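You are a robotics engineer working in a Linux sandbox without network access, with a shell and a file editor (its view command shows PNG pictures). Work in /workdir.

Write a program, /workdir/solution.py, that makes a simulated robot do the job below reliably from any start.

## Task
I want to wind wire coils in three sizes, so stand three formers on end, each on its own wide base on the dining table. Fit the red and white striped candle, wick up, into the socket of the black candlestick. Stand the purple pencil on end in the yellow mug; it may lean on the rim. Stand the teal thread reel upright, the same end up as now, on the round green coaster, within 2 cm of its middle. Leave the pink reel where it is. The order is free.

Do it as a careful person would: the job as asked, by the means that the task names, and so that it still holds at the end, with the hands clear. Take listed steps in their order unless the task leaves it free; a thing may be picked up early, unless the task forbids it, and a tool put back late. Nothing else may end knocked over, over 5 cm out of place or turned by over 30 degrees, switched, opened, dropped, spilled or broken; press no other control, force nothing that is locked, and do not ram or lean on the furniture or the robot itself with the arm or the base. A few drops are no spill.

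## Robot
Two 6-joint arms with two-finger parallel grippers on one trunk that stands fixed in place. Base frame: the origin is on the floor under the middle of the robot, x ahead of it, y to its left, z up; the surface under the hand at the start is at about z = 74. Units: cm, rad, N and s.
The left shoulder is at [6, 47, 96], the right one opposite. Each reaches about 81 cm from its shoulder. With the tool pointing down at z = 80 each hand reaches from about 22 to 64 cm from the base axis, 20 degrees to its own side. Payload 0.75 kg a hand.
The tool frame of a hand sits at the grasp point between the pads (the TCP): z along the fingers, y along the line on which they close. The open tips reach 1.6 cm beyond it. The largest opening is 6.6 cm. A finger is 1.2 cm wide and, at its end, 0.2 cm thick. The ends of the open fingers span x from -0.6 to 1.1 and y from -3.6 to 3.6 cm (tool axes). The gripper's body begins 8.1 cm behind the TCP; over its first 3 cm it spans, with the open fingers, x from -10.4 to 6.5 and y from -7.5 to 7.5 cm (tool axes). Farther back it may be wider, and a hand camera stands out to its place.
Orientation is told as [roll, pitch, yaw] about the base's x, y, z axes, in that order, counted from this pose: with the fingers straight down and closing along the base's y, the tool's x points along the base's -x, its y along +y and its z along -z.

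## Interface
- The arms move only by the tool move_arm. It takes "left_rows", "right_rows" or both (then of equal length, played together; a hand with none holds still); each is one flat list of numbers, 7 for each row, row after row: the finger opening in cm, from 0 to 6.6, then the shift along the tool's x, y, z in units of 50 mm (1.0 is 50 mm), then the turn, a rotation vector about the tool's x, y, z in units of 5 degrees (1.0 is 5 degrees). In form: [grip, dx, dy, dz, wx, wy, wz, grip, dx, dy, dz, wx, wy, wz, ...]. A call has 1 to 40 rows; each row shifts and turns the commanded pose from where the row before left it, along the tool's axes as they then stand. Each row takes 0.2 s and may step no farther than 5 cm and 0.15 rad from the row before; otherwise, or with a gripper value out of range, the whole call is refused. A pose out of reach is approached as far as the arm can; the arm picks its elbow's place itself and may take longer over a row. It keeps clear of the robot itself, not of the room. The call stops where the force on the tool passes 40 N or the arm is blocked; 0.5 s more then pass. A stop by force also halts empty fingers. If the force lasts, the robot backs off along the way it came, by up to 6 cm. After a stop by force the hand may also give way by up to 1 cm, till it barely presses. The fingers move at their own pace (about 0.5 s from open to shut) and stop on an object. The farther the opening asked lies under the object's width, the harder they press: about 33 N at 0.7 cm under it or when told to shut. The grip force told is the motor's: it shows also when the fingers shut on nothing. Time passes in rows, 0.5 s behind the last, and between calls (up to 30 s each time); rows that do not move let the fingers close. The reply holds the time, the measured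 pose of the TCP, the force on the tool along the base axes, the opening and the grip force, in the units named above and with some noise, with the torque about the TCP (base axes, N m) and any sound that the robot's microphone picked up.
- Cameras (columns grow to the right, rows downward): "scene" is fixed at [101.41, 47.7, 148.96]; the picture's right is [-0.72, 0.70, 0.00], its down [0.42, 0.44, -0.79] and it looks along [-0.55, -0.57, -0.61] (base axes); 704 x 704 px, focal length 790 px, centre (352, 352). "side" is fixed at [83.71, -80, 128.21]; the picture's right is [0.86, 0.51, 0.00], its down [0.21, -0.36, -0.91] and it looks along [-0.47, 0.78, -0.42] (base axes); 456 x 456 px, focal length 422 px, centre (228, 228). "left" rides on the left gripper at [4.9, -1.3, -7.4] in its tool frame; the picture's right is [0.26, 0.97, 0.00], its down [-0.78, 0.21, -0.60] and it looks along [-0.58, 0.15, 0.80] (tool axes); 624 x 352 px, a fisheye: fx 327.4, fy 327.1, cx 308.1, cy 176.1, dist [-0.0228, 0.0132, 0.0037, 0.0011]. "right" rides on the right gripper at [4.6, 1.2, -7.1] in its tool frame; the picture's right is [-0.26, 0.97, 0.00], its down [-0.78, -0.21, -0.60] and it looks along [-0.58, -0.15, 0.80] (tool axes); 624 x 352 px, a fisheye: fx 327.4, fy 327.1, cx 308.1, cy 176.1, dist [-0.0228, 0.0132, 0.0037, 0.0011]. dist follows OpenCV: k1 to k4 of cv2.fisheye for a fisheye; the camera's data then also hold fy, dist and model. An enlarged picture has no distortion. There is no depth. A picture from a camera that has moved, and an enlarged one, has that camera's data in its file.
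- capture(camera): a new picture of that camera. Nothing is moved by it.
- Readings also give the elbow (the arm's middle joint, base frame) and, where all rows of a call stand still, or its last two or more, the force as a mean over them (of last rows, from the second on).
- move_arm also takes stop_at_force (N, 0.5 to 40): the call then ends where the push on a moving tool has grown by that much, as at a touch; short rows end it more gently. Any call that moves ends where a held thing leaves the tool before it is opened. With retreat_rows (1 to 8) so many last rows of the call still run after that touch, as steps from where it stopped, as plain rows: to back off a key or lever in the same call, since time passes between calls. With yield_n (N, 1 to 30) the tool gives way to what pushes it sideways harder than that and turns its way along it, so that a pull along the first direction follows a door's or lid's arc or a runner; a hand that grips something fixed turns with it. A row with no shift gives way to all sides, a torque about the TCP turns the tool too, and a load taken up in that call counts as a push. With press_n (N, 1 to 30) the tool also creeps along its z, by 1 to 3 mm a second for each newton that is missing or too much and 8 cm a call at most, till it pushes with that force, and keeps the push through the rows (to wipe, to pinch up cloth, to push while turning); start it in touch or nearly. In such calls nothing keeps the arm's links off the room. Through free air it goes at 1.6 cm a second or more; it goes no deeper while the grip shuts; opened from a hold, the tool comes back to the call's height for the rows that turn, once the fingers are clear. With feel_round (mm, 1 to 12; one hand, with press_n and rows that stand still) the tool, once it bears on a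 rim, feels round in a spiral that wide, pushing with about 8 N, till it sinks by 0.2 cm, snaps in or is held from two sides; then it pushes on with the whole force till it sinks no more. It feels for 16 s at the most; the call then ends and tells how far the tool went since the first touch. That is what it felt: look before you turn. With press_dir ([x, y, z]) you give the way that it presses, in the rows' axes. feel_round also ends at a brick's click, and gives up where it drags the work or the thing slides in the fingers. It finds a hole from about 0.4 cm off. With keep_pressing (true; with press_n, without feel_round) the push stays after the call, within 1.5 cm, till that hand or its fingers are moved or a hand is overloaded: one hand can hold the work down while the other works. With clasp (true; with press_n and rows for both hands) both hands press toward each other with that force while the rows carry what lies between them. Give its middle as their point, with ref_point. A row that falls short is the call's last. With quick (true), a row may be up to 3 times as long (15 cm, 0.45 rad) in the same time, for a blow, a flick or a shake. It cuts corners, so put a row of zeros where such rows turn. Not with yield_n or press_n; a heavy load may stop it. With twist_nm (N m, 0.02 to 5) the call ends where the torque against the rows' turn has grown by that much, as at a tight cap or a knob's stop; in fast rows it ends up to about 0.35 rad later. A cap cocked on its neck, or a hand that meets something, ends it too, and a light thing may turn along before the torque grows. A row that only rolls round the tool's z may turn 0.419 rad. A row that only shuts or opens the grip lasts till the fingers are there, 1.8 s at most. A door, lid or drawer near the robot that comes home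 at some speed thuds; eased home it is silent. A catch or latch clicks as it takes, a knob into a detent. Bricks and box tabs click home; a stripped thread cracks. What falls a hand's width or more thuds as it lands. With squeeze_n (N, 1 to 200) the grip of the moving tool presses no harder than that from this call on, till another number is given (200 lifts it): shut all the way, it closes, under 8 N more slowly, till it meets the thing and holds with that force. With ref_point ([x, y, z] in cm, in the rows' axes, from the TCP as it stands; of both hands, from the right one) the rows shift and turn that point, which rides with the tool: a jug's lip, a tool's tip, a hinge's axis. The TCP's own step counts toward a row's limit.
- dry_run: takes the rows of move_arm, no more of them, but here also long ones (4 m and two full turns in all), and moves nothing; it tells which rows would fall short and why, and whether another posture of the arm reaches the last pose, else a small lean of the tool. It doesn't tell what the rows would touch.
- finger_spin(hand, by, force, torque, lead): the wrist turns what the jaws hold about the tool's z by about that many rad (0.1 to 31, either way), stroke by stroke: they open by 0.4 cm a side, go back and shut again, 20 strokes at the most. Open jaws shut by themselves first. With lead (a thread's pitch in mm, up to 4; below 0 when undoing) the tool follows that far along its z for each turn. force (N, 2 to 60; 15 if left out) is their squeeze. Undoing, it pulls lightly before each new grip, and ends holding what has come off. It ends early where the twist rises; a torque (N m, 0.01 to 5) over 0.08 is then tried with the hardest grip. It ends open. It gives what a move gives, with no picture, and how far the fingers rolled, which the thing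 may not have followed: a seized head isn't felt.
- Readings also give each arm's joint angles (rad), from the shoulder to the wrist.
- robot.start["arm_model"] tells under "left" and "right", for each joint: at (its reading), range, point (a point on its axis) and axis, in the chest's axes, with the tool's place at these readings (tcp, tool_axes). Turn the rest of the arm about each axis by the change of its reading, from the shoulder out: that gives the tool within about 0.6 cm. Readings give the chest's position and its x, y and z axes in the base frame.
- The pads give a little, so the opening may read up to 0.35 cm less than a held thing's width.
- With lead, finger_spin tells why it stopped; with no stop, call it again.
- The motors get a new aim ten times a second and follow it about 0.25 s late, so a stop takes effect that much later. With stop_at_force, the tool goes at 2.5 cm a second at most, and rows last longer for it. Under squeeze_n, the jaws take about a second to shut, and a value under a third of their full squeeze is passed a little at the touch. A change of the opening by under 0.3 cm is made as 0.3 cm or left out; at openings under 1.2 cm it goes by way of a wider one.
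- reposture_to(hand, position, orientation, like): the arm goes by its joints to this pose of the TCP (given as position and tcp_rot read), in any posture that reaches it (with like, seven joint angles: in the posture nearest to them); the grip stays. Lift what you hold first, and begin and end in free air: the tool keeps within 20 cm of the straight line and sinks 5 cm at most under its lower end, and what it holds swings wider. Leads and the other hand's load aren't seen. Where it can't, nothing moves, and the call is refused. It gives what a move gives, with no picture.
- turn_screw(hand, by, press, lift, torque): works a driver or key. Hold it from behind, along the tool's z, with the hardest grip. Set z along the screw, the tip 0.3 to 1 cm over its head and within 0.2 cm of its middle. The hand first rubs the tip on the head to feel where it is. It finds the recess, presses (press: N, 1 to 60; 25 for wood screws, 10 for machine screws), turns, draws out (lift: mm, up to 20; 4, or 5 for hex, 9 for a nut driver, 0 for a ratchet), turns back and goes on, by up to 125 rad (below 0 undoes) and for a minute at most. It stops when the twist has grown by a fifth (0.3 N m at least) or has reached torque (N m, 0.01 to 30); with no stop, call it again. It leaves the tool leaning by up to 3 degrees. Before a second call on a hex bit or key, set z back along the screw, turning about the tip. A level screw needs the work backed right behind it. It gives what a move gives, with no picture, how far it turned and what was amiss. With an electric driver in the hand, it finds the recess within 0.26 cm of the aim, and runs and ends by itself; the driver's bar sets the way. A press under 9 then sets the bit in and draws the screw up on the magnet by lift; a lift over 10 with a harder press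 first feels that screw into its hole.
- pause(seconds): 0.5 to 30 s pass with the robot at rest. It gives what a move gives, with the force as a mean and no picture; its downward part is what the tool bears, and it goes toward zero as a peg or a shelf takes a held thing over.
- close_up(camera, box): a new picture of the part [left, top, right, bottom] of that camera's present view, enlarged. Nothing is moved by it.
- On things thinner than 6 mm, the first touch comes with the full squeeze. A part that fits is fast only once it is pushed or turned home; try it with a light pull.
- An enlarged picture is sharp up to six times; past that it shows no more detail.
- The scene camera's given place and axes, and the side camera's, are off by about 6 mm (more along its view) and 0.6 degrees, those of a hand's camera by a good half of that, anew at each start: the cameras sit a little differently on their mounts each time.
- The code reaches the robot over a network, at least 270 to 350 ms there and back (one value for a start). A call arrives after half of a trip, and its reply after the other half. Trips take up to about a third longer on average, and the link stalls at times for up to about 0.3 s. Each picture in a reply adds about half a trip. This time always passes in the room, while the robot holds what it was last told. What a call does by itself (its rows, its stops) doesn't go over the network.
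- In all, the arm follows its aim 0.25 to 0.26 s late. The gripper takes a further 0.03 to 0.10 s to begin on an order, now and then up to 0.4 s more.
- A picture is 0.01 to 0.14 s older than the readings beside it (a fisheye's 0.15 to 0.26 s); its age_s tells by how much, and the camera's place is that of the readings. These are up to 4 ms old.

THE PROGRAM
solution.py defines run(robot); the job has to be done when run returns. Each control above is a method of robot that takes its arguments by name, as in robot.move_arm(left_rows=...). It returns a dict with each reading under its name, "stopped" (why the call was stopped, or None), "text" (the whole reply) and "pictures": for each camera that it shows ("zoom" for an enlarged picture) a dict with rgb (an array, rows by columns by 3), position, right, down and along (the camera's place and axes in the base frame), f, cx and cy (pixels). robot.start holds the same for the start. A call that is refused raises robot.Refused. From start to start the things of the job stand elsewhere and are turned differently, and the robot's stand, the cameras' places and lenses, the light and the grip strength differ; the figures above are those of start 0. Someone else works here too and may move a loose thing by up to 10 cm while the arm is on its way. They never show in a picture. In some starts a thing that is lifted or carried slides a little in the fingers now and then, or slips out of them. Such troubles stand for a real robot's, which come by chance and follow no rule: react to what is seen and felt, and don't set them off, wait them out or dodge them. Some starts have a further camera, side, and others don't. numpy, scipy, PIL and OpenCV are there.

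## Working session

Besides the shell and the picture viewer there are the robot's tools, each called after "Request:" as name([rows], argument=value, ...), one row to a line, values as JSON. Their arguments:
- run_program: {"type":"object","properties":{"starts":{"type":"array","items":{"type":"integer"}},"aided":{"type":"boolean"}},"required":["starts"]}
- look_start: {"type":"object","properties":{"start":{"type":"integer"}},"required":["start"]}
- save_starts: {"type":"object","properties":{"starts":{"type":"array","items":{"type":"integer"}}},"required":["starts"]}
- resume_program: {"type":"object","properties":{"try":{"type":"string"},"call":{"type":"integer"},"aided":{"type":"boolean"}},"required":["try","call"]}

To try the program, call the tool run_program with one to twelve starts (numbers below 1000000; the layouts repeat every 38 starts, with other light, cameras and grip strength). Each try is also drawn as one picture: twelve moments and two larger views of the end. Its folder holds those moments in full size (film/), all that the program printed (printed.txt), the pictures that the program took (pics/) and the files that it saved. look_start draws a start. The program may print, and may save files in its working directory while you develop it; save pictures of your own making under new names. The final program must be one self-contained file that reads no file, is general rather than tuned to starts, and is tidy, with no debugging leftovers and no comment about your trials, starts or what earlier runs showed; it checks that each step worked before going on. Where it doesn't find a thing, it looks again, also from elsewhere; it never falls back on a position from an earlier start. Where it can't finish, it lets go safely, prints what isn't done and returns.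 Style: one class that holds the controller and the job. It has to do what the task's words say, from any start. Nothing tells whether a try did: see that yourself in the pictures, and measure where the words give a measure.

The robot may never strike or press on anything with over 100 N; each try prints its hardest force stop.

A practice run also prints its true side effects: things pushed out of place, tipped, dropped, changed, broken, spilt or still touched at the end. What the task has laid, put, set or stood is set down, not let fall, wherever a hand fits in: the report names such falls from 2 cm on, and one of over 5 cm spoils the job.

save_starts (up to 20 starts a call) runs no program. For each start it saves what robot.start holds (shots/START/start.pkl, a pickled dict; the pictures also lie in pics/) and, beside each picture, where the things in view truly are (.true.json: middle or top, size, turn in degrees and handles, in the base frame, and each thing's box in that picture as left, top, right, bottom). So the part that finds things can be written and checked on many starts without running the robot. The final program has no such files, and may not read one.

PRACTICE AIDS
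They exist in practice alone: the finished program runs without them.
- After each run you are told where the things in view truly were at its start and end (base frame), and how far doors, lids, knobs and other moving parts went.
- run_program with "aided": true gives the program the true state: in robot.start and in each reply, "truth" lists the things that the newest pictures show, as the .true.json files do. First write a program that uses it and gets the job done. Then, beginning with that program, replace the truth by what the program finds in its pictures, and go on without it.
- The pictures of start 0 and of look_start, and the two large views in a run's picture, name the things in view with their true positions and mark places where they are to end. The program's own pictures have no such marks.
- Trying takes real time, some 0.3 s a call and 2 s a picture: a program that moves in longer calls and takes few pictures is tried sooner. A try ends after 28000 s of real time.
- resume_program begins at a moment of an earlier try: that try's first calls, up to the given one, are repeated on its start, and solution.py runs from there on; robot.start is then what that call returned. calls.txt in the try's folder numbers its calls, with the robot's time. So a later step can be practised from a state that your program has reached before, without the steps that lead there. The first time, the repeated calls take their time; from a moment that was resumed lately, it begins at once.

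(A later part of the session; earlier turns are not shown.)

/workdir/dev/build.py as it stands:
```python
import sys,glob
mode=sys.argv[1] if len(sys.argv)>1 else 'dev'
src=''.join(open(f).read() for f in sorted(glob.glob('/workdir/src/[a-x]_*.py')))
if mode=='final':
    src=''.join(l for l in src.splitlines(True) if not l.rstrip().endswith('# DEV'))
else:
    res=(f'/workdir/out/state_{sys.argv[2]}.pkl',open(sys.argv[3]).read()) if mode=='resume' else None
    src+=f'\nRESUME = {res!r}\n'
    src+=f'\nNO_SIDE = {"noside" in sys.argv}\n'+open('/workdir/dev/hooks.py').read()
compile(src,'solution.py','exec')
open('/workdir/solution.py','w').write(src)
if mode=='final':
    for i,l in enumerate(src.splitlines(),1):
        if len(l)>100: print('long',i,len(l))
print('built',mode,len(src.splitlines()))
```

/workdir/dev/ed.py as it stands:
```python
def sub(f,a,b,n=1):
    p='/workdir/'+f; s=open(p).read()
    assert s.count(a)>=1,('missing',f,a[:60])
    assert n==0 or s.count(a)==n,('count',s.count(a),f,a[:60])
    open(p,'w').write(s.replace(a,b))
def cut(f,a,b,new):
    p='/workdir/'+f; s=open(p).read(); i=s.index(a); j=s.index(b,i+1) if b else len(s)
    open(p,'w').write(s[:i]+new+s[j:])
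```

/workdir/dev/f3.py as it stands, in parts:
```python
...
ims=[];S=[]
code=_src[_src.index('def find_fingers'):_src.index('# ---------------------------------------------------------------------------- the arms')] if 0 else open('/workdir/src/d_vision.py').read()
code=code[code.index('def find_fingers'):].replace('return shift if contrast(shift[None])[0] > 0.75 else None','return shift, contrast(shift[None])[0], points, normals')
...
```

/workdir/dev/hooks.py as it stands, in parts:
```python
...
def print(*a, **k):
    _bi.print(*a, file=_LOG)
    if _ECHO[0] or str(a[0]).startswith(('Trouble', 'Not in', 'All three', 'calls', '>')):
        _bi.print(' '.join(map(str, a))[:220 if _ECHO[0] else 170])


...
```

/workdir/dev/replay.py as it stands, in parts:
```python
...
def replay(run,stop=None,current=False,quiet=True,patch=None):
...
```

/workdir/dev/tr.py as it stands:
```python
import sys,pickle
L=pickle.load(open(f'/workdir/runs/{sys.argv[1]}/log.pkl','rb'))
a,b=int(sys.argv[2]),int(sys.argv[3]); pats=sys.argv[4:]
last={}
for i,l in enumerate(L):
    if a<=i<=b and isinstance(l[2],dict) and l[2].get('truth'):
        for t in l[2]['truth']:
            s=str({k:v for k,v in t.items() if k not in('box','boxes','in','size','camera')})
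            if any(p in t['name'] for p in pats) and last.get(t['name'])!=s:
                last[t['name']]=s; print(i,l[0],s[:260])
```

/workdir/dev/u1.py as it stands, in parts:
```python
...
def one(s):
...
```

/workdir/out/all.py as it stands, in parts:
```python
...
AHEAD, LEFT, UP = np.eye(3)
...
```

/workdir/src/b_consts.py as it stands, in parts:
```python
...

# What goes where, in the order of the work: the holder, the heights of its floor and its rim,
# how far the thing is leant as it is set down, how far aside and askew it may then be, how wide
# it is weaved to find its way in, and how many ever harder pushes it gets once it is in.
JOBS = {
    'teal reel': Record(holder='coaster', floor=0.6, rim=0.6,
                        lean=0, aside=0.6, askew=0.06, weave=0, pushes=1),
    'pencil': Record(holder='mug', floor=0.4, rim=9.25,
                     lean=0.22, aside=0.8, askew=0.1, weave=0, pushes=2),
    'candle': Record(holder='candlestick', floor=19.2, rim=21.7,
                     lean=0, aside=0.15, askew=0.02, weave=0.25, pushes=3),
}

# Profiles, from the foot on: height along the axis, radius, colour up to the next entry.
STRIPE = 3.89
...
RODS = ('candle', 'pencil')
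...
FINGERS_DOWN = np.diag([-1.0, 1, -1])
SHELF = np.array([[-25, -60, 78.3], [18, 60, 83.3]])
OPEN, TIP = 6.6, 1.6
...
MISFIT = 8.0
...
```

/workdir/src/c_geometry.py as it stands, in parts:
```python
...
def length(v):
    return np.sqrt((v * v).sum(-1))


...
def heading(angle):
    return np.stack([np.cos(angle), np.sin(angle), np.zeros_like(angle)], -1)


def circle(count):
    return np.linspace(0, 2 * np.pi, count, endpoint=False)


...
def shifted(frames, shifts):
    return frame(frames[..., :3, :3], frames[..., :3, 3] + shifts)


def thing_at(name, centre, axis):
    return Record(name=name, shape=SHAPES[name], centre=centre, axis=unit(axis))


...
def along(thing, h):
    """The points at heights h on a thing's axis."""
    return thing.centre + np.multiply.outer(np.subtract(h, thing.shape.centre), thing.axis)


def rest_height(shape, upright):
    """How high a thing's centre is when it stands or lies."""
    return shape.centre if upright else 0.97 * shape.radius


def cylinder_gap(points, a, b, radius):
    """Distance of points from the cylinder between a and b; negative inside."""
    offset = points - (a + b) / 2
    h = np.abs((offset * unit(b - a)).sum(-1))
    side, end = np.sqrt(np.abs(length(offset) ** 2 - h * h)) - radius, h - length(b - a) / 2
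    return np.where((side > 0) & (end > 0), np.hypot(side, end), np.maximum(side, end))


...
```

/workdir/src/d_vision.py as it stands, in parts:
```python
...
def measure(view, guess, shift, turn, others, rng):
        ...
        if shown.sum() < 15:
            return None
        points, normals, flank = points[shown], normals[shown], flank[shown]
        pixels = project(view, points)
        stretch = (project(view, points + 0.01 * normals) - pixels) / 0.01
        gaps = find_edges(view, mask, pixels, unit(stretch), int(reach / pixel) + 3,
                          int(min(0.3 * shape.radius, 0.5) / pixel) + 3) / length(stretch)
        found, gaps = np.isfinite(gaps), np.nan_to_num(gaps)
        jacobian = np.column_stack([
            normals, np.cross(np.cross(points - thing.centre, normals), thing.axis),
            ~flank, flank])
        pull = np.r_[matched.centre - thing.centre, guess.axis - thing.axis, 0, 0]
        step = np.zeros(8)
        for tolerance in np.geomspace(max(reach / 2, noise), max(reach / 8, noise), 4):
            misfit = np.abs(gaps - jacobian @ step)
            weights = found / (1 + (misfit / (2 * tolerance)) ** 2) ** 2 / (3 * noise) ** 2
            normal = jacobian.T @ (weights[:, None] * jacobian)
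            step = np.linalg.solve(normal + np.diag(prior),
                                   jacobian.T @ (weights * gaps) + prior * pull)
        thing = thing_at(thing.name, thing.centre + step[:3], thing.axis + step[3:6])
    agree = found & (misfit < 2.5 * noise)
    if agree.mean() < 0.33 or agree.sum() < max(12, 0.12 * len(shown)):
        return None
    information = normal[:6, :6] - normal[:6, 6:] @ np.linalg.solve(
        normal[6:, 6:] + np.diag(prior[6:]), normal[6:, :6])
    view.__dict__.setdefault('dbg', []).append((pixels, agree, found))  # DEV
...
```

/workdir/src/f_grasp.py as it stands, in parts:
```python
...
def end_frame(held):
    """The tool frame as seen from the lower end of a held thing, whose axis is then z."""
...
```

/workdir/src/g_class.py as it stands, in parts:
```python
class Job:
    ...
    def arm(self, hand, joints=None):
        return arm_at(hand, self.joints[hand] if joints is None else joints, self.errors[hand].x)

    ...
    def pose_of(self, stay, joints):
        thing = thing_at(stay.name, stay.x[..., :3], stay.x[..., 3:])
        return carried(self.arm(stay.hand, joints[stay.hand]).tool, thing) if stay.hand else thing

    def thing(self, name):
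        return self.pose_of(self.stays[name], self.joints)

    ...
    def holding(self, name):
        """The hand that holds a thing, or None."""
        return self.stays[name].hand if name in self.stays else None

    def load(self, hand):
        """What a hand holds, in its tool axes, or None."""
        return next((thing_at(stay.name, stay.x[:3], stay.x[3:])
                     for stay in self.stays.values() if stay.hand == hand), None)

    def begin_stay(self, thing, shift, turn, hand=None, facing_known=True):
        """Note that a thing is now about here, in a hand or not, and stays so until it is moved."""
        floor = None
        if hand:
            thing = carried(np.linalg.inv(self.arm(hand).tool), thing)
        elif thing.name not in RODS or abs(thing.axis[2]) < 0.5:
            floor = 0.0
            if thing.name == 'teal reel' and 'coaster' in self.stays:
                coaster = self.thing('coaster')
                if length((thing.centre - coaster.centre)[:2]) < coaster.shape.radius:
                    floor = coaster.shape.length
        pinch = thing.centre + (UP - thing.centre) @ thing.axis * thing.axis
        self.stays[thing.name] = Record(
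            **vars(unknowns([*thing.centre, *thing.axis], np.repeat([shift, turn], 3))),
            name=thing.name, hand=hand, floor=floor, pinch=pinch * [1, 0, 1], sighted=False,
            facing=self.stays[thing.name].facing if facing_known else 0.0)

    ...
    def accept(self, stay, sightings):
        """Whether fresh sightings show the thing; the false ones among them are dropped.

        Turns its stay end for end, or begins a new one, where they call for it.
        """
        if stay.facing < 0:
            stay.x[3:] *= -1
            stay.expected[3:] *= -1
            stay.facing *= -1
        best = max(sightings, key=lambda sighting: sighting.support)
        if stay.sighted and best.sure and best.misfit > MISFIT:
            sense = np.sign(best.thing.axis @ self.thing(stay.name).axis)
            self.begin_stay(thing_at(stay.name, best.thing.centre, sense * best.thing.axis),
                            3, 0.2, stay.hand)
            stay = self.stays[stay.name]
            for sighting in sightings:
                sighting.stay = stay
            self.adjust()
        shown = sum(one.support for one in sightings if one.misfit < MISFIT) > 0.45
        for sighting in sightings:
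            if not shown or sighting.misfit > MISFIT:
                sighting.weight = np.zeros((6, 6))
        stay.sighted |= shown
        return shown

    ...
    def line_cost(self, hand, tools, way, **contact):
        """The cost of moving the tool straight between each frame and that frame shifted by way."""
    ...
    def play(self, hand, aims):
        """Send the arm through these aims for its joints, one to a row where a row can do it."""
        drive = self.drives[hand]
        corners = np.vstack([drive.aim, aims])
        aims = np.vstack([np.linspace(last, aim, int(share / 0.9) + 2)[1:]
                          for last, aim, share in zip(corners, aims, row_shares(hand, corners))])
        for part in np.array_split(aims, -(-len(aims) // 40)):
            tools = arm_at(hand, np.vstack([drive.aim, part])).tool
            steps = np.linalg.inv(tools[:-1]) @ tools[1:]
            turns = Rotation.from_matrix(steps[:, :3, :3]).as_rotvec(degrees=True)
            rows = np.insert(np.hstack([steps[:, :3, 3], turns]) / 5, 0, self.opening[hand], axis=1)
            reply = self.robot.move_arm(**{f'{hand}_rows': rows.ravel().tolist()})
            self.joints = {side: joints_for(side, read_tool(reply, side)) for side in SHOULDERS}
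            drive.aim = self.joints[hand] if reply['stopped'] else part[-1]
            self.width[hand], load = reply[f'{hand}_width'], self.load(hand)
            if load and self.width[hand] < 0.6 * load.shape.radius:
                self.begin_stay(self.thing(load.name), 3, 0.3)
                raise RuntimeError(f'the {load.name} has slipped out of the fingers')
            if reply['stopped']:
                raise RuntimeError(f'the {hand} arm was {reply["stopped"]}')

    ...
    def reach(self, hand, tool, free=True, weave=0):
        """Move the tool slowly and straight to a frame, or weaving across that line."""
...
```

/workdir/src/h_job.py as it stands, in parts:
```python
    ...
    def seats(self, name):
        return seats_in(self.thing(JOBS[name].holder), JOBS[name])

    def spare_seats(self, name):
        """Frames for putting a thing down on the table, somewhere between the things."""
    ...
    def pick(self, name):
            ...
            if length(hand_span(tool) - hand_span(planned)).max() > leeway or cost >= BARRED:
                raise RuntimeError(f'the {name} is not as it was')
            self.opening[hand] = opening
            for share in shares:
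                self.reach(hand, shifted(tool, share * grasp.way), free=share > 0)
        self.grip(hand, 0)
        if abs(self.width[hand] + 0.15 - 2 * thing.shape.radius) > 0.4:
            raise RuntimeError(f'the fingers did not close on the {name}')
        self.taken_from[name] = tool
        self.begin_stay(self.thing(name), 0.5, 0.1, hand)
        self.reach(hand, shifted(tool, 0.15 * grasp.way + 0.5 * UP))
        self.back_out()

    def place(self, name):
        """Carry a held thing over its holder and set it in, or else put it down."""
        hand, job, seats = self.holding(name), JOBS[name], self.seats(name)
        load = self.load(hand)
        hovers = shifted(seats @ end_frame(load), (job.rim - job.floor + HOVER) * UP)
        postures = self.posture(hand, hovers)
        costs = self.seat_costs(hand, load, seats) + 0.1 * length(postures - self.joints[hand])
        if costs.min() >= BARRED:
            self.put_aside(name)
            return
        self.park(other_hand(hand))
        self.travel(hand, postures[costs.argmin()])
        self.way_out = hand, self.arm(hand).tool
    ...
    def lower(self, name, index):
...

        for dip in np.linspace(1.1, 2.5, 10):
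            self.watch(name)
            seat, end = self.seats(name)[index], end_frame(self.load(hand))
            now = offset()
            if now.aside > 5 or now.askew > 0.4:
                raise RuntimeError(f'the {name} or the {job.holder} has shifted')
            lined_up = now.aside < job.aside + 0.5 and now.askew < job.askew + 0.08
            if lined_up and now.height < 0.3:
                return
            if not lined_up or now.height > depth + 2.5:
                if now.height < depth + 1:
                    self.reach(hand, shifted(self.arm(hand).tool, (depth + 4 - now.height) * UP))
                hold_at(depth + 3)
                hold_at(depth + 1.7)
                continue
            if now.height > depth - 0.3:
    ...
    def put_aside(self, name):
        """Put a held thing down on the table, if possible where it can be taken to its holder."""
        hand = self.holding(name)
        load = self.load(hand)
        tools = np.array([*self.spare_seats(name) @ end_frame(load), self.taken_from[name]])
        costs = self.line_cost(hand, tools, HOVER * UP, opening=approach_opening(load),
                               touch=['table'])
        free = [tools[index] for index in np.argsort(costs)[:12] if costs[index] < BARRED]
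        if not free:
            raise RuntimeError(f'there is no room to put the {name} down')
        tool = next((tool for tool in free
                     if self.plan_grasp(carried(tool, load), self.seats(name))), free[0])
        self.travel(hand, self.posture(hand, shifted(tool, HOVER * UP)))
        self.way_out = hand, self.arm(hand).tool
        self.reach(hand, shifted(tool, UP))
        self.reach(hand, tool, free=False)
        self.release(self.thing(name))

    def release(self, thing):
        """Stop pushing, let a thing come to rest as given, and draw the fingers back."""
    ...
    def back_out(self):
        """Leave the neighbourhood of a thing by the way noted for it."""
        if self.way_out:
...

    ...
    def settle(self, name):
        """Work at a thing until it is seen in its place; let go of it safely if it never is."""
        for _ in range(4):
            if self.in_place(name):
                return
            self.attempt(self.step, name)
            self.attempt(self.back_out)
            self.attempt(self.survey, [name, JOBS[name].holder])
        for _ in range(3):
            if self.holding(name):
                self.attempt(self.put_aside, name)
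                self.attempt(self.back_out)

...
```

View /workdir/out/a.png

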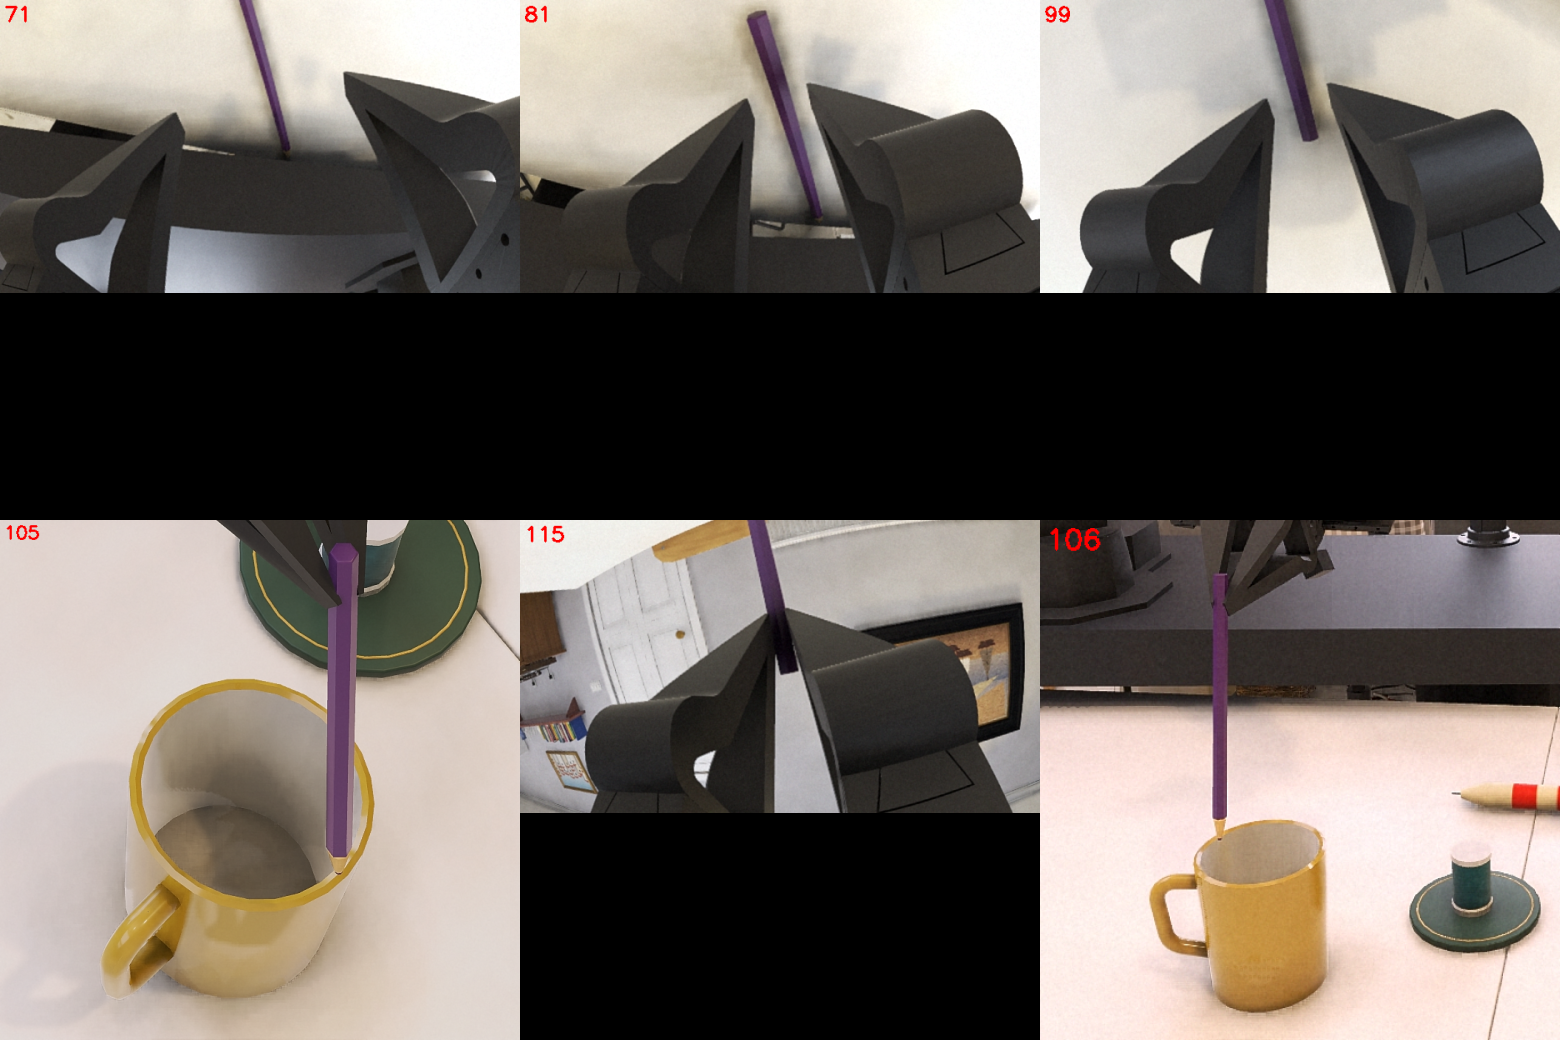

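```bash
cd /workdir/dev; export OMP_NUM_THREADS=1; for r in 011_start3 011_start5; do n=$(grep "PLACE pencil" ../runs/$r/log.txt | head -1 | tr -d '[' | awk '{print $1}'); python3 tr.py $r $((n-2)) $((n+1)) pencil | cut -c1-150; done; grep -B12 -A1 "Trouble" ../runs/011_start5/log.txt | cut -c1-170 | sed -E 's/(cak|cor|cae|tel|pil|mug):[^ ]+ ?//g'; python3 tr.py 011_start5 0 90 pencil | cut -c1-150 | head -4; cat > t1.py <<'E'
from replay import *
G=replay('011_start13',115); J=G['JOB']; globals().update({k:v for k,v in G.items() if k not in('print',)})
for sh in G['ALL']:
    if sh.n in (105,106,107,113,114,115):
        for s in sh.sightings:
            if s.stay.name=='pencil':
                t=J.pose_of(s.stay,sh.joints); print(sh.n,sh.camera,'fit',s.thing.centre,s.thing.axis,'adj',t.centre,t.axis,'m',round(s.misfit,1),'sig',1/np.sqrt(np.abs(np.linalg.eigvalsh(s.information)))[1:])
E
python3 t1.py
```

```text
84 move_arm {'name': 'coloured pencil', 'centre': [23.2, -17.4, 74.7], 'yaw': 149.0, 'tilt': 0, 'foot_top_z': [74.4, 75.1]}
85 move_arm {'name': 'coloured pencil', 'centre': [23.6, -17.4, 76.9], 'yaw': 149.0, 'tilt': 0, 'foot_top_z': [76.5, 77.3]}
86 move_arm {'name': 'coloured pencil', 'centre': [24.1, -17.8, 81.8], 'yaw': 148.0, 'tilt': 19, 'foot_top_z': [78.8, 84.7]}
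87 move_arm {'name': 'coloured pencil', 'centre': [51.2, -34.8, 96.2], 'yaw': -46.0, 'tilt': 96, 'foot_top_z': [88.4, 104.1]}
98 move_arm {'name': 'coloured pencil', 'centre': [32.7, -6.1, 73.9], 'yaw': -42.0, 'tilt': 0, 'foot_top_z': [73.5, 74.3]}
99 move_arm {'name': 'coloured pencil', 'centre': [32.8, -6.1, 75.5], 'yaw': -42.0, 'tilt': 0, 'foot_top_z': [75.1, 75.9]}
100 move_arm {'name': 'coloured pencil', 'centre': [32.8, -6.1, 81.8], 'yaw': -42.0, 'tilt': 0, 'foot_top_z': [81.4, 82.2]}
101 move_arm {'name': 'coloured pencil', 'centre': [68.8, -13.9, 96.5], 'yaw': -2.0, 'tilt': 78, 'foot_top_z': [88.7, 104.2]}
[ 73   206s]   saw side pel:0.92/1.0/m0.2 
[ 73   206s]   saw right pel:0.95/1.0/m0.9
[ 74   212s]   reach right [ 28.6  -14.71  80.74] err [0.03 0.03 0.07] deg [ 0.39 -0.02  0.31] F [1.9, 1.3, 5.3] w 2.21
[ 75   214s]   reach right [ 28.5  -14.63  78.75] err [-0.05  0.1   0.11] deg [0.27 0.12 0.02] F [1.8, 1.5, 6.1] w 2.21
[ 78   214s]   saw scene 
[ 78   214s]   saw side 
[ 78   214s]   saw right 
[ 78   214s]   search pencil
[ 78   214s]    stay pencil [32.32 -5.64 73.82] [-0.76  0.65 -0.01] 1.5 None
[ 78   214s]    saw scene pel:1.00/1.0/m0.9
[ 78   214s]    saw side pel:0.77/1.0/m2.3
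[ 78   214s]    saw right pel:1.00/0.6/m0.8
Trouble: the pencil is not as it was.
[ 79   226s] reach right [ 28.82 -14.75  83.35] err [ 0.24 -0.2   0.11] deg [-0.06 -0.58 -0.09] F [-0.9, 0.6, -10.1] w 2.21
0 start {'name': 'coloured pencil', 'centre': [24.4, -11.3, 73.9], 'yaw': -40.0, 'tilt': 0, 'foot_top_z': [73.5, 74.2]}
75 move_arm {'name': 'coloured pencil', 'centre': [32.7, -6.1, 73.9], 'yaw': -41.0, 'tilt': 0, 'foot_top_z': [73.5, 74.2]}
105 scene fit [ 63.43 -10.01  95.91] [-0.05 -0.11  0.99] adj [ 64.75 -11.26  95.59] [-0.18  0.03  0.98] m 0.0 sig [3.81 0.02 0.   0.   0.  ]
106 side fit [ 64.13 -11.43  95.94] [0.1  0.12 0.99] adj [ 64.75 -11.26  95.59] [-0.18  0.03  0.98] m 0.0 sig [4.63 0.05 0.01 0.01 0.  ]
107 right fit [ 63.97 -10.95  95.74] [ 0.05 -0.05  1.  ] adj [ 64.75 -11.26  95.59] [-0.18  0.03  0.98] m 3.8 sig [0.77 0.2  0.01 0.01 0.  ]
113 scene fit [ 61.78 -11.27  97.24] [-0.23  0.06  0.97] adj [ 61.44 -10.64  95.53] [-0.22  0.05  0.97] m 10.5 sig [3.49 0.01 0.   0.   0.  ]
114 side fit [ 61.96 -10.51  95.61] [-0.19  0.05  0.98] adj [ 61.44 -10.64  95.53] [-0.22  0.05  0.97] m 2.8 sig [2.36 0.03 0.02 0.01 0.  ]
115 right fit [ 61.97 -10.8   95.75] [-0.2   0.04  0.98] adj [ 61.44 -10.64  95.53] [-0.22  0.05  0.97] m 1.3 sig [0.77 0.08 0.03 0.01 0.  ]
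```

```bash
cd /workdir/dev; export OMP_NUM_THREADS=1; for r in 011_start14 008_start10; do grep -B3 -A1 "slipped" ../runs/$r/log.txt | cut -c1-150; done; python3 tr.py 011_start14 70 100 pencil | cut -c1-150 | head -8
python3 - <<'E'
from ed import *
cut('src/b_consts.py',"# What goes where","# Profiles, from",'''# What goes where, in the order of the work: the holder, the heights of its floor and its rim,
# how far the thing is leant as it is set down, how far aside, askew and short of the floor it may
# then seem, how wide it is weaved to find its way in, and how many ever harder pushes it gets.
JOBS = {
    'teal reel': Record(holder='coaster', floor=0.6, rim=0.6,
                        lean=0, aside=0.6, askew=0.06, short=0.5, weave=0, pushes=1),
    'pencil': Record(holder='mug', floor=0.4, rim=9.25,
                     lean=0.22, aside=0.8, askew=0.1, short=1.8, weave=0, pushes=1),
    'candle': Record(holder='candlestick', floor=19.2, rim=21.7,
                     lean=0, aside=0.15, askew=0.02, short=0.3, weave=0.25, pushes=3),
}

''')
sub('src/b_consts.py',"[[-25, -60, 78.3]","[[-25, -60, 77.8]")
sub('src/d_vision.py','''        jacobian = np.column_stack([
            normals, np.cross(np.cross(points - thing.centre, normals), thing.axis),
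            ~flank, flank])
''','''        h = (points - thing.centre) @ thing.axis[:, None]
        spokes = points - thing.centre - h * thing.axis
        jacobian = np.column_stack([normals, h * normals - normals @ thing.axis[:, None] * spokes,
                                    ~flank, flank])
        rigid = 1e4 * np.r_[0, 0, 0, thing.axis, 0, 0]
''')
sub('src/d_vision.py',"np.linalg.solve(normal + np.diag(prior),","np.linalg.solve(normal + np.diag(prior) + np.outer(rigid, rigid),")
sub('src/c_geometry.py',"def cylinder_gap(",'''def fallen(thing, level):
    """A thing as it comes to rest on the table under it."""
    upright = thing.name not in RODS and thing.axis[2] > 0.7
    return thing_at(thing.name, np.r_[thing.centre[:2], level + rest_height(thing.shape, upright)],
                    UP if upright else heading(np.arctan2(thing.axis[1], thing.axis[0])))


def cylinder_gap(''')
sub('src/g_class.py',"self.begin_stay(self.thing(load.name), 3, 0.3)","self.begin_stay(fallen(self.thing(load.name), self.level), 3, 0.3)")
sub('src/g_class.py','''        shown = sum(one.support for one in sightings if one.misfit < MISFIT) > 0.45
''','''        shown = (sum(one.support for one in sightings if one.misfit < MISFIT) > 0.45
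                 and self.borne(stay.name))
''')
sub('src/g_class.py','''    def begin_stay(self''','''    def borne(self, name):
        """Whether a hand, the table or its holder can be bearing a thing where it seems to be."""
        thing = self.thing(name)
        foot = min(along(thing, [0, thing.shape.length]), key=lambda end: end[2])
        if self.holding(name) or -1.5 < foot[2] - self.level < 4:
            return True
        return name in self.taken_from and length(foot - self.seats(name)[0, :3, 3]) < 4

    def begin_stay(self''')
sub('src/h_job.py','''        self.taken_from[name] = tool
        self.begin_stay(self.thing(name), 0.5, 0.1, hand)
        self.reach(hand, shifted(tool, 0.15 * grasp.way + 0.5 * UP))
        self.back_out()
''','''        self.begin_stay(self.thing(name), 0.5, 0.1, hand)
        self.taken_from[name] = self.arm(hand).tool @ np.linalg.inv(end_frame(self.load(hand)))
        self.lift(hand, shifted(tool, 1.2 * UP), 0.85 * grasp.way)

    def lift(self, hand, tool, way):
        """Raise a load to a frame and on by way, drawing it aside first if something is over it."""
        self.reach(hand, tool)
        draws = np.multiply.outer(np.arange(0, 10, 1.5), heading(circle(12))).reshape(-1, 3)
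        ends = shifted(tool, draws)
        cost = (self.line_cost(hand, ends, -draws, touch=['table']) + 0.2 * length(draws)
                + self.line_cost(hand, ends, way, touch=['table']))
        if draws[cost.argmin()].any():
            self.reach(hand, ends[cost.argmin()])
        self.way_out = hand, shifted(ends[cost.argmin()], way)
        self.back_out()
''')
sub('src/h_job.py',"if lined_up and now.height < 0.3:","if lined_up and now.height < job.short:")
sub('src/h_job.py',"np.array([*self.spare_seats(name) @ end_frame(load), self.taken_from[name]])","np.array([*self.spare_seats(name), self.taken_from[name]]) @ end_frame(load)")
sub('src/h_job.py',"        self.release(self.thing(name))\n","        self.release(fallen(self.thing(name), self.level))\n")
sub('src/h_job.py',"        for _ in range(4):\n            if self.in_place","        for _ in range(6):\n            if self.in_place")
E
python3 build.py dev noside; python3 u1.py "range(0,40,2)" scene | cut -c1-150 > ../out/a.txt & python3 u1.py "range(1,40,2)" | cut -c1-150 ; wait; cat ../out/a.txt
```

```text
[ 83   208s]   grip right 0 -> 0.6
[ 84   210s]   reach right [ 53.41 -19.18  77.37] err [0.33 0.08 0.37] deg [ 0.4  -1.17 -0.39] F [25.6, 14.3, -7.3] w 0.6
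[ 85   213s]     stay pencil [ 48.18 -20.23  80.83] [ 0.98  0.2  -0.  ] 3 None
Trouble: the pencil has slipped out of the fingers.
[ 85   213s]  SURVEY
[122   303s]   grip left 0 -> 1.98
[123   305s]   reach left [39.76 18.43 78.38] err [ 0.14 -0.02  0.08] deg [-0.34 -0.35  0.15] F [11.4, -8.7, -9.9] w 1.98
[124   307s]     stay candle [39.55 17.56 80.74] [-0.07 -1.   -0.01] 3 None
Trouble: the candle has slipped out of the fingers.
[124   307s]  SURVEY
70 capture {'name': 'coloured pencil', 'centre': [48.0, -20.3, 74.1], 'yaw': 12.0, 'tilt': 0, 'foot_top_z': [73.8, 74.5]}
83 move_arm {'name': 'coloured pencil', 'centre': [48.0, -20.4, 74.1], 'yaw': 12.0, 'tilt': 0, 'foot_top_z': [73.8, 74.5]}
84 move_arm {'name': 'coloured pencil', 'centre': [48.3, -20.3, 76.1], 'yaw': 11.0, 'tilt': 1, 'foot_top_z': [75.6, 76.5]}
85 move_arm {'name': 'coloured pencil', 'centre': [48.9, -20.1, 74.1], 'yaw': 11.0, 'tilt': 0, 'foot_top_z': [73.8, 74.5]}
built dev 1560
 1 6.2s miss   cak 0.0 mug 0.1 cor 0.0 cae 0.1[8.2] pel 0.2[0.4] tel 0.0 pil 0.1 | 0 1 1 0 1 1 1 / 0 1 1 0 1 0 1
 3 11.5s miss   cak 0.0 mug 0.1 cor 0.1 cae 0.0[6.7] pel 0.1[0.4] tel 0.1 pil 0.2 | 1 0 1 0 1 1 1 / 1 0 1 0 1 1 0
 5 6.4s miss   cak 0.1 mug 0.0 cor 0.0 cae 0.0[4.0] pel 0.0[0.6] tel 0.1 pil 0.0 | 1 1 1 0 1 0 0 / 2 1 1 0 1 1 1
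 7 9.2s miss   cak 0.1 mug 0.1 cor 0.2 cae 0.1[8.4] pel 0.1[0.5] tel 0.1 pil 0.1 | 1 1 1 1 0 0 0 / 1 1 1 0 1 1
 9 8.8s miss   cak 0.0 mug 0.2 cor 0.1 cae 0.1[7.2] pel 0.2[1.1] tel 0.0 pil 0.1 | 0 1 1 1 1 1 1 / 1 2 1 0 1 0 0
11 7.4s miss   cak 0.1 mug 0.5 cor 0.1 cae 0.2[4.2] pel 0.1[0.3] tel 0.2 pil 0.1 | 1 2 1 1 0 0 0 / 1 1 0 0
13 8.5s miss   cak 0.1 mug 0.1 cor 0.0 cae 0.0[6.7] pel 0.2 AXIS-1.00[0.0] tel 0.0 pil 0.0 | 1 1 1 0 1 1 0 / 1 1 1 0 2 1 1
15 8.8s miss   cak 0.0 mug 0.1 cor 0.0 cae 0.1[8.9] pel 0.1[0.9] tel 0.1 pil 0.1 | 1 1 1 1 1 0 1 / 1 0 1 1 1 1 1
17 8.6s miss   cak 0.0 mug 0.1 cor 0.0 cae 0.0[7.2] pel 0.1[0.5] tel 0.1 pil 0.1 | 1 1 1 0 1 1 1 / 1 1 1 0 2 1 0
19 9.7s miss   cak 0.0 mug 0.0 cor 0.0 cae 0.0[7.9] pel 0.1[0.9] tel 0.1 pil 0.0 | 1 1 1 1 1 1 1 / 1 3 1 0 1 1 1
21 4.1s miss   cak 0.1 mug 0.2 cor 0.1 cae 0.2[8.2] pel 0.1[0.9] tel 0.1 pil 0.2 | 1 1 1 1 0 1 1 / 1 1 0 1 1 1 1
23 6.8s miss   cak 0.0 mug 0.2 cor 0.1 cae 0.1[8.7] pel 0.2[0.5] tel 0.1 pil 0.1 | 1 1 1 1 1 0 1 / 1 2 1 0 1 1 1
25 4.5s miss   cak 0.1 mug 0.0 cor 0.0 cae 0.1[7.6] pel 0.0[0.8] tel 0.0 pil 0.1 | 1 1 1 0 1 0 1 / 1 1 1 1 1 1 1
27 4.4s miss   cak 0.1 mug 0.1 cor 0.0 cae 0.0[7.4] pel 0.1[0.6] tel 0.0 pil 0.1 | 1 1 1 0 0 0 1 / 1 1 1 1 0 1
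29 3.8s miss   cak 0.2 mug 0.1 cor 0.2 cae 0.2[8.2] pel 0.0[1.1] tel 0.1 pil 0.1 | 0 1 1 1 0 0 1 / 0 1 1 1 1 0 1
31 4.0s miss   cak 0.1 mug 0.1 cor 0.0 cae 0.1[7.8] pel 0.2[0.6] tel 0.1 | 1 1 1 1 0 0 1 / 1 1 1 0 0 1
33 3.6s miss   cak 0.1 mug 0.0 cor 0.0 cae 0.0[7.8] pel 0.1[1.0] tel 0.0 pil 0.1 | 1 0 1 0 2 1 1 / 0 1 0 1 1 1
35 3.7s miss   cak 0.0 mug 0.2 cor 0.0 cae 0.1[2.8] pel 0.2[0.9] tel 0.2 pil 0.0 | 0 1 1 0 0 0 0 / 0 0 1 1 0 0
37 4.0s miss   cak 0.1 mug 0.1 cor 0.1 cae 0.1[6.3] pel 0.0[0.8] tel 0.0 pil 0.0 | 0 1 1 1 1 1 0 / 0 1 1 1 2 1 1
39 3.9s miss   cak 0.1 mug 0.1 cor 0.1 cae 0.1[8.2] pel 0.0[0.8] tel 0.1 pil 0.1 | 1 1 1 0 2 0 1 / 1 2 1 1 1 0 1
 0 7.0s miss   cak 0.1 mug 0.3 cor 0.2 cae 0.1[3.9] pel 0.2[0.5] tel 0.3 pil 0.4 | 1 0 1 1 2 1 1
 2 3.5s miss   cak 0.1 mug 0.1 cor 0.1 cae 0.1[3.3] pel 0.1[0.5] tel 0.0 pil 0.0 | 1 1 1 0 1 0 0
 4 5.8s miss   cak 0.1 mug 0.3 cor 0.2 cae 0.2[4.7] pel 0.1[0.4] tel 0.1 pil 0.3 | 0 1 1 1 0 1 0
 6 4.6s miss   cak 0.0 mug 0.2 cor 0.1 cae 0.0[3.3] pel 0.1[0.6] tel 0.0 pil 0.1 | 0 1 1 0 1 1 0
 8 4.5s miss   cak 0.1 mug 0.1 cor 0.0 cae 0.2[3.6] pel 0.0[0.6] tel 0.1 pil 0.1 | 1 1 1 0 0 0 0
10 3.6s miss   cak 0.0 mug 0.1 cor 0.0 cae 0.0[3.9] pel 0.0[0.5] tel 0.0 pil 0.1 | 0 1 1 0 2 1 0
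12 4.5s miss   cak 0.1 mug 0.1 cor 0.0 cae 0.0[3.5] pel 0.1[0.5] tel 0.0 pil 0.1 | 1 1 1 0 0 0 0
14 4.6s miss   cak 0.2 mug 0.2 cor 0.2 cae 0.2[4.2] pel 0.2[0.5] tel 0.3 | 1 1 1 1 0 0 1
16 4.6s miss   cak 0.1 mug 0.1 cor 0.1 cae 0.1[4.3] pel 0.4[0.4] tel 0.1 pil 0.1 | 0 1 1 0 2 0 1
18 4.4s miss   cak 0.1 mug 0.2 cor 0.1 cae 0.1[4.0] pel 0.3[0.4] tel 0.1 | 1 1 1 1 2 0 0
20 4.9s miss   cak 0.2 cor 0.2 cae 0.0[2.8] pel 0.1[0.5] tel 0.2 pil 0.1 | 1 1 1 1 2 1 1
22 3.9s miss   cak 0.2 mug 0.2 cor 0.0 cae 0.1[3.0] pel 0.2[0.6] tel 0.2 pil 0.1 | 1 1 1 1 0 1 0
24 4.7s miss   cak 0.1 mug 0.1 cor 0.1 cae 0.1[3.5] pel 0.1[0.6] tel 0.1 pil 0.1 | 0 1 1 0 1 0 0
26 4.1s miss   cak 0.0 mug 0.0 cor 0.0 cae 0.0[3.7] pel 0.3[0.5] tel 0.1 pil 0.0 | 1 1 1 1 1 0 1
28 4.8s miss   cak 0.1 mug 0.3 cor 0.1 cae 0.1[3.1] pel 0.2[0.5] tel 0.2 pil 0.3 | 0 2 1 0 0 1 0
30 4.0s miss   cak 0.1 mug 0.3 cor 0.1 cae 0.1[4.5] pel 0.2[0.5] tel 0.0 pil 0.2 | 1 2 1 1 0 0 0
32 5.3s miss   cak 0.1 mug 0.3 cor 0.1 cae 0.1[3.3] pel 0.3[0.3] tel 0.3 | 0 1 1 0 1 0 1
34 6.0s miss   cak 0.1 mug 0.2 cor 0.0 cae 0.0[3.0] pel 0.3[0.2] tel 0.1 pil 0.1 | 1 0 1 1 0 1 0
36 4.2s miss   cak 0.0 mug 0.1 cor 0.1 cae 0.0[3.6] pel 0.1[0.5] tel 0.1 pil 0.0 | 0 0 1 0 0 0 0
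38 4.0s miss   cak 0.1 mug 0.4 cor 0.3 cae 0.1[3.4] pel 0.3[0.5] tel 0.2 pil 0.2 | 1 1 1 1 1 0 0
```

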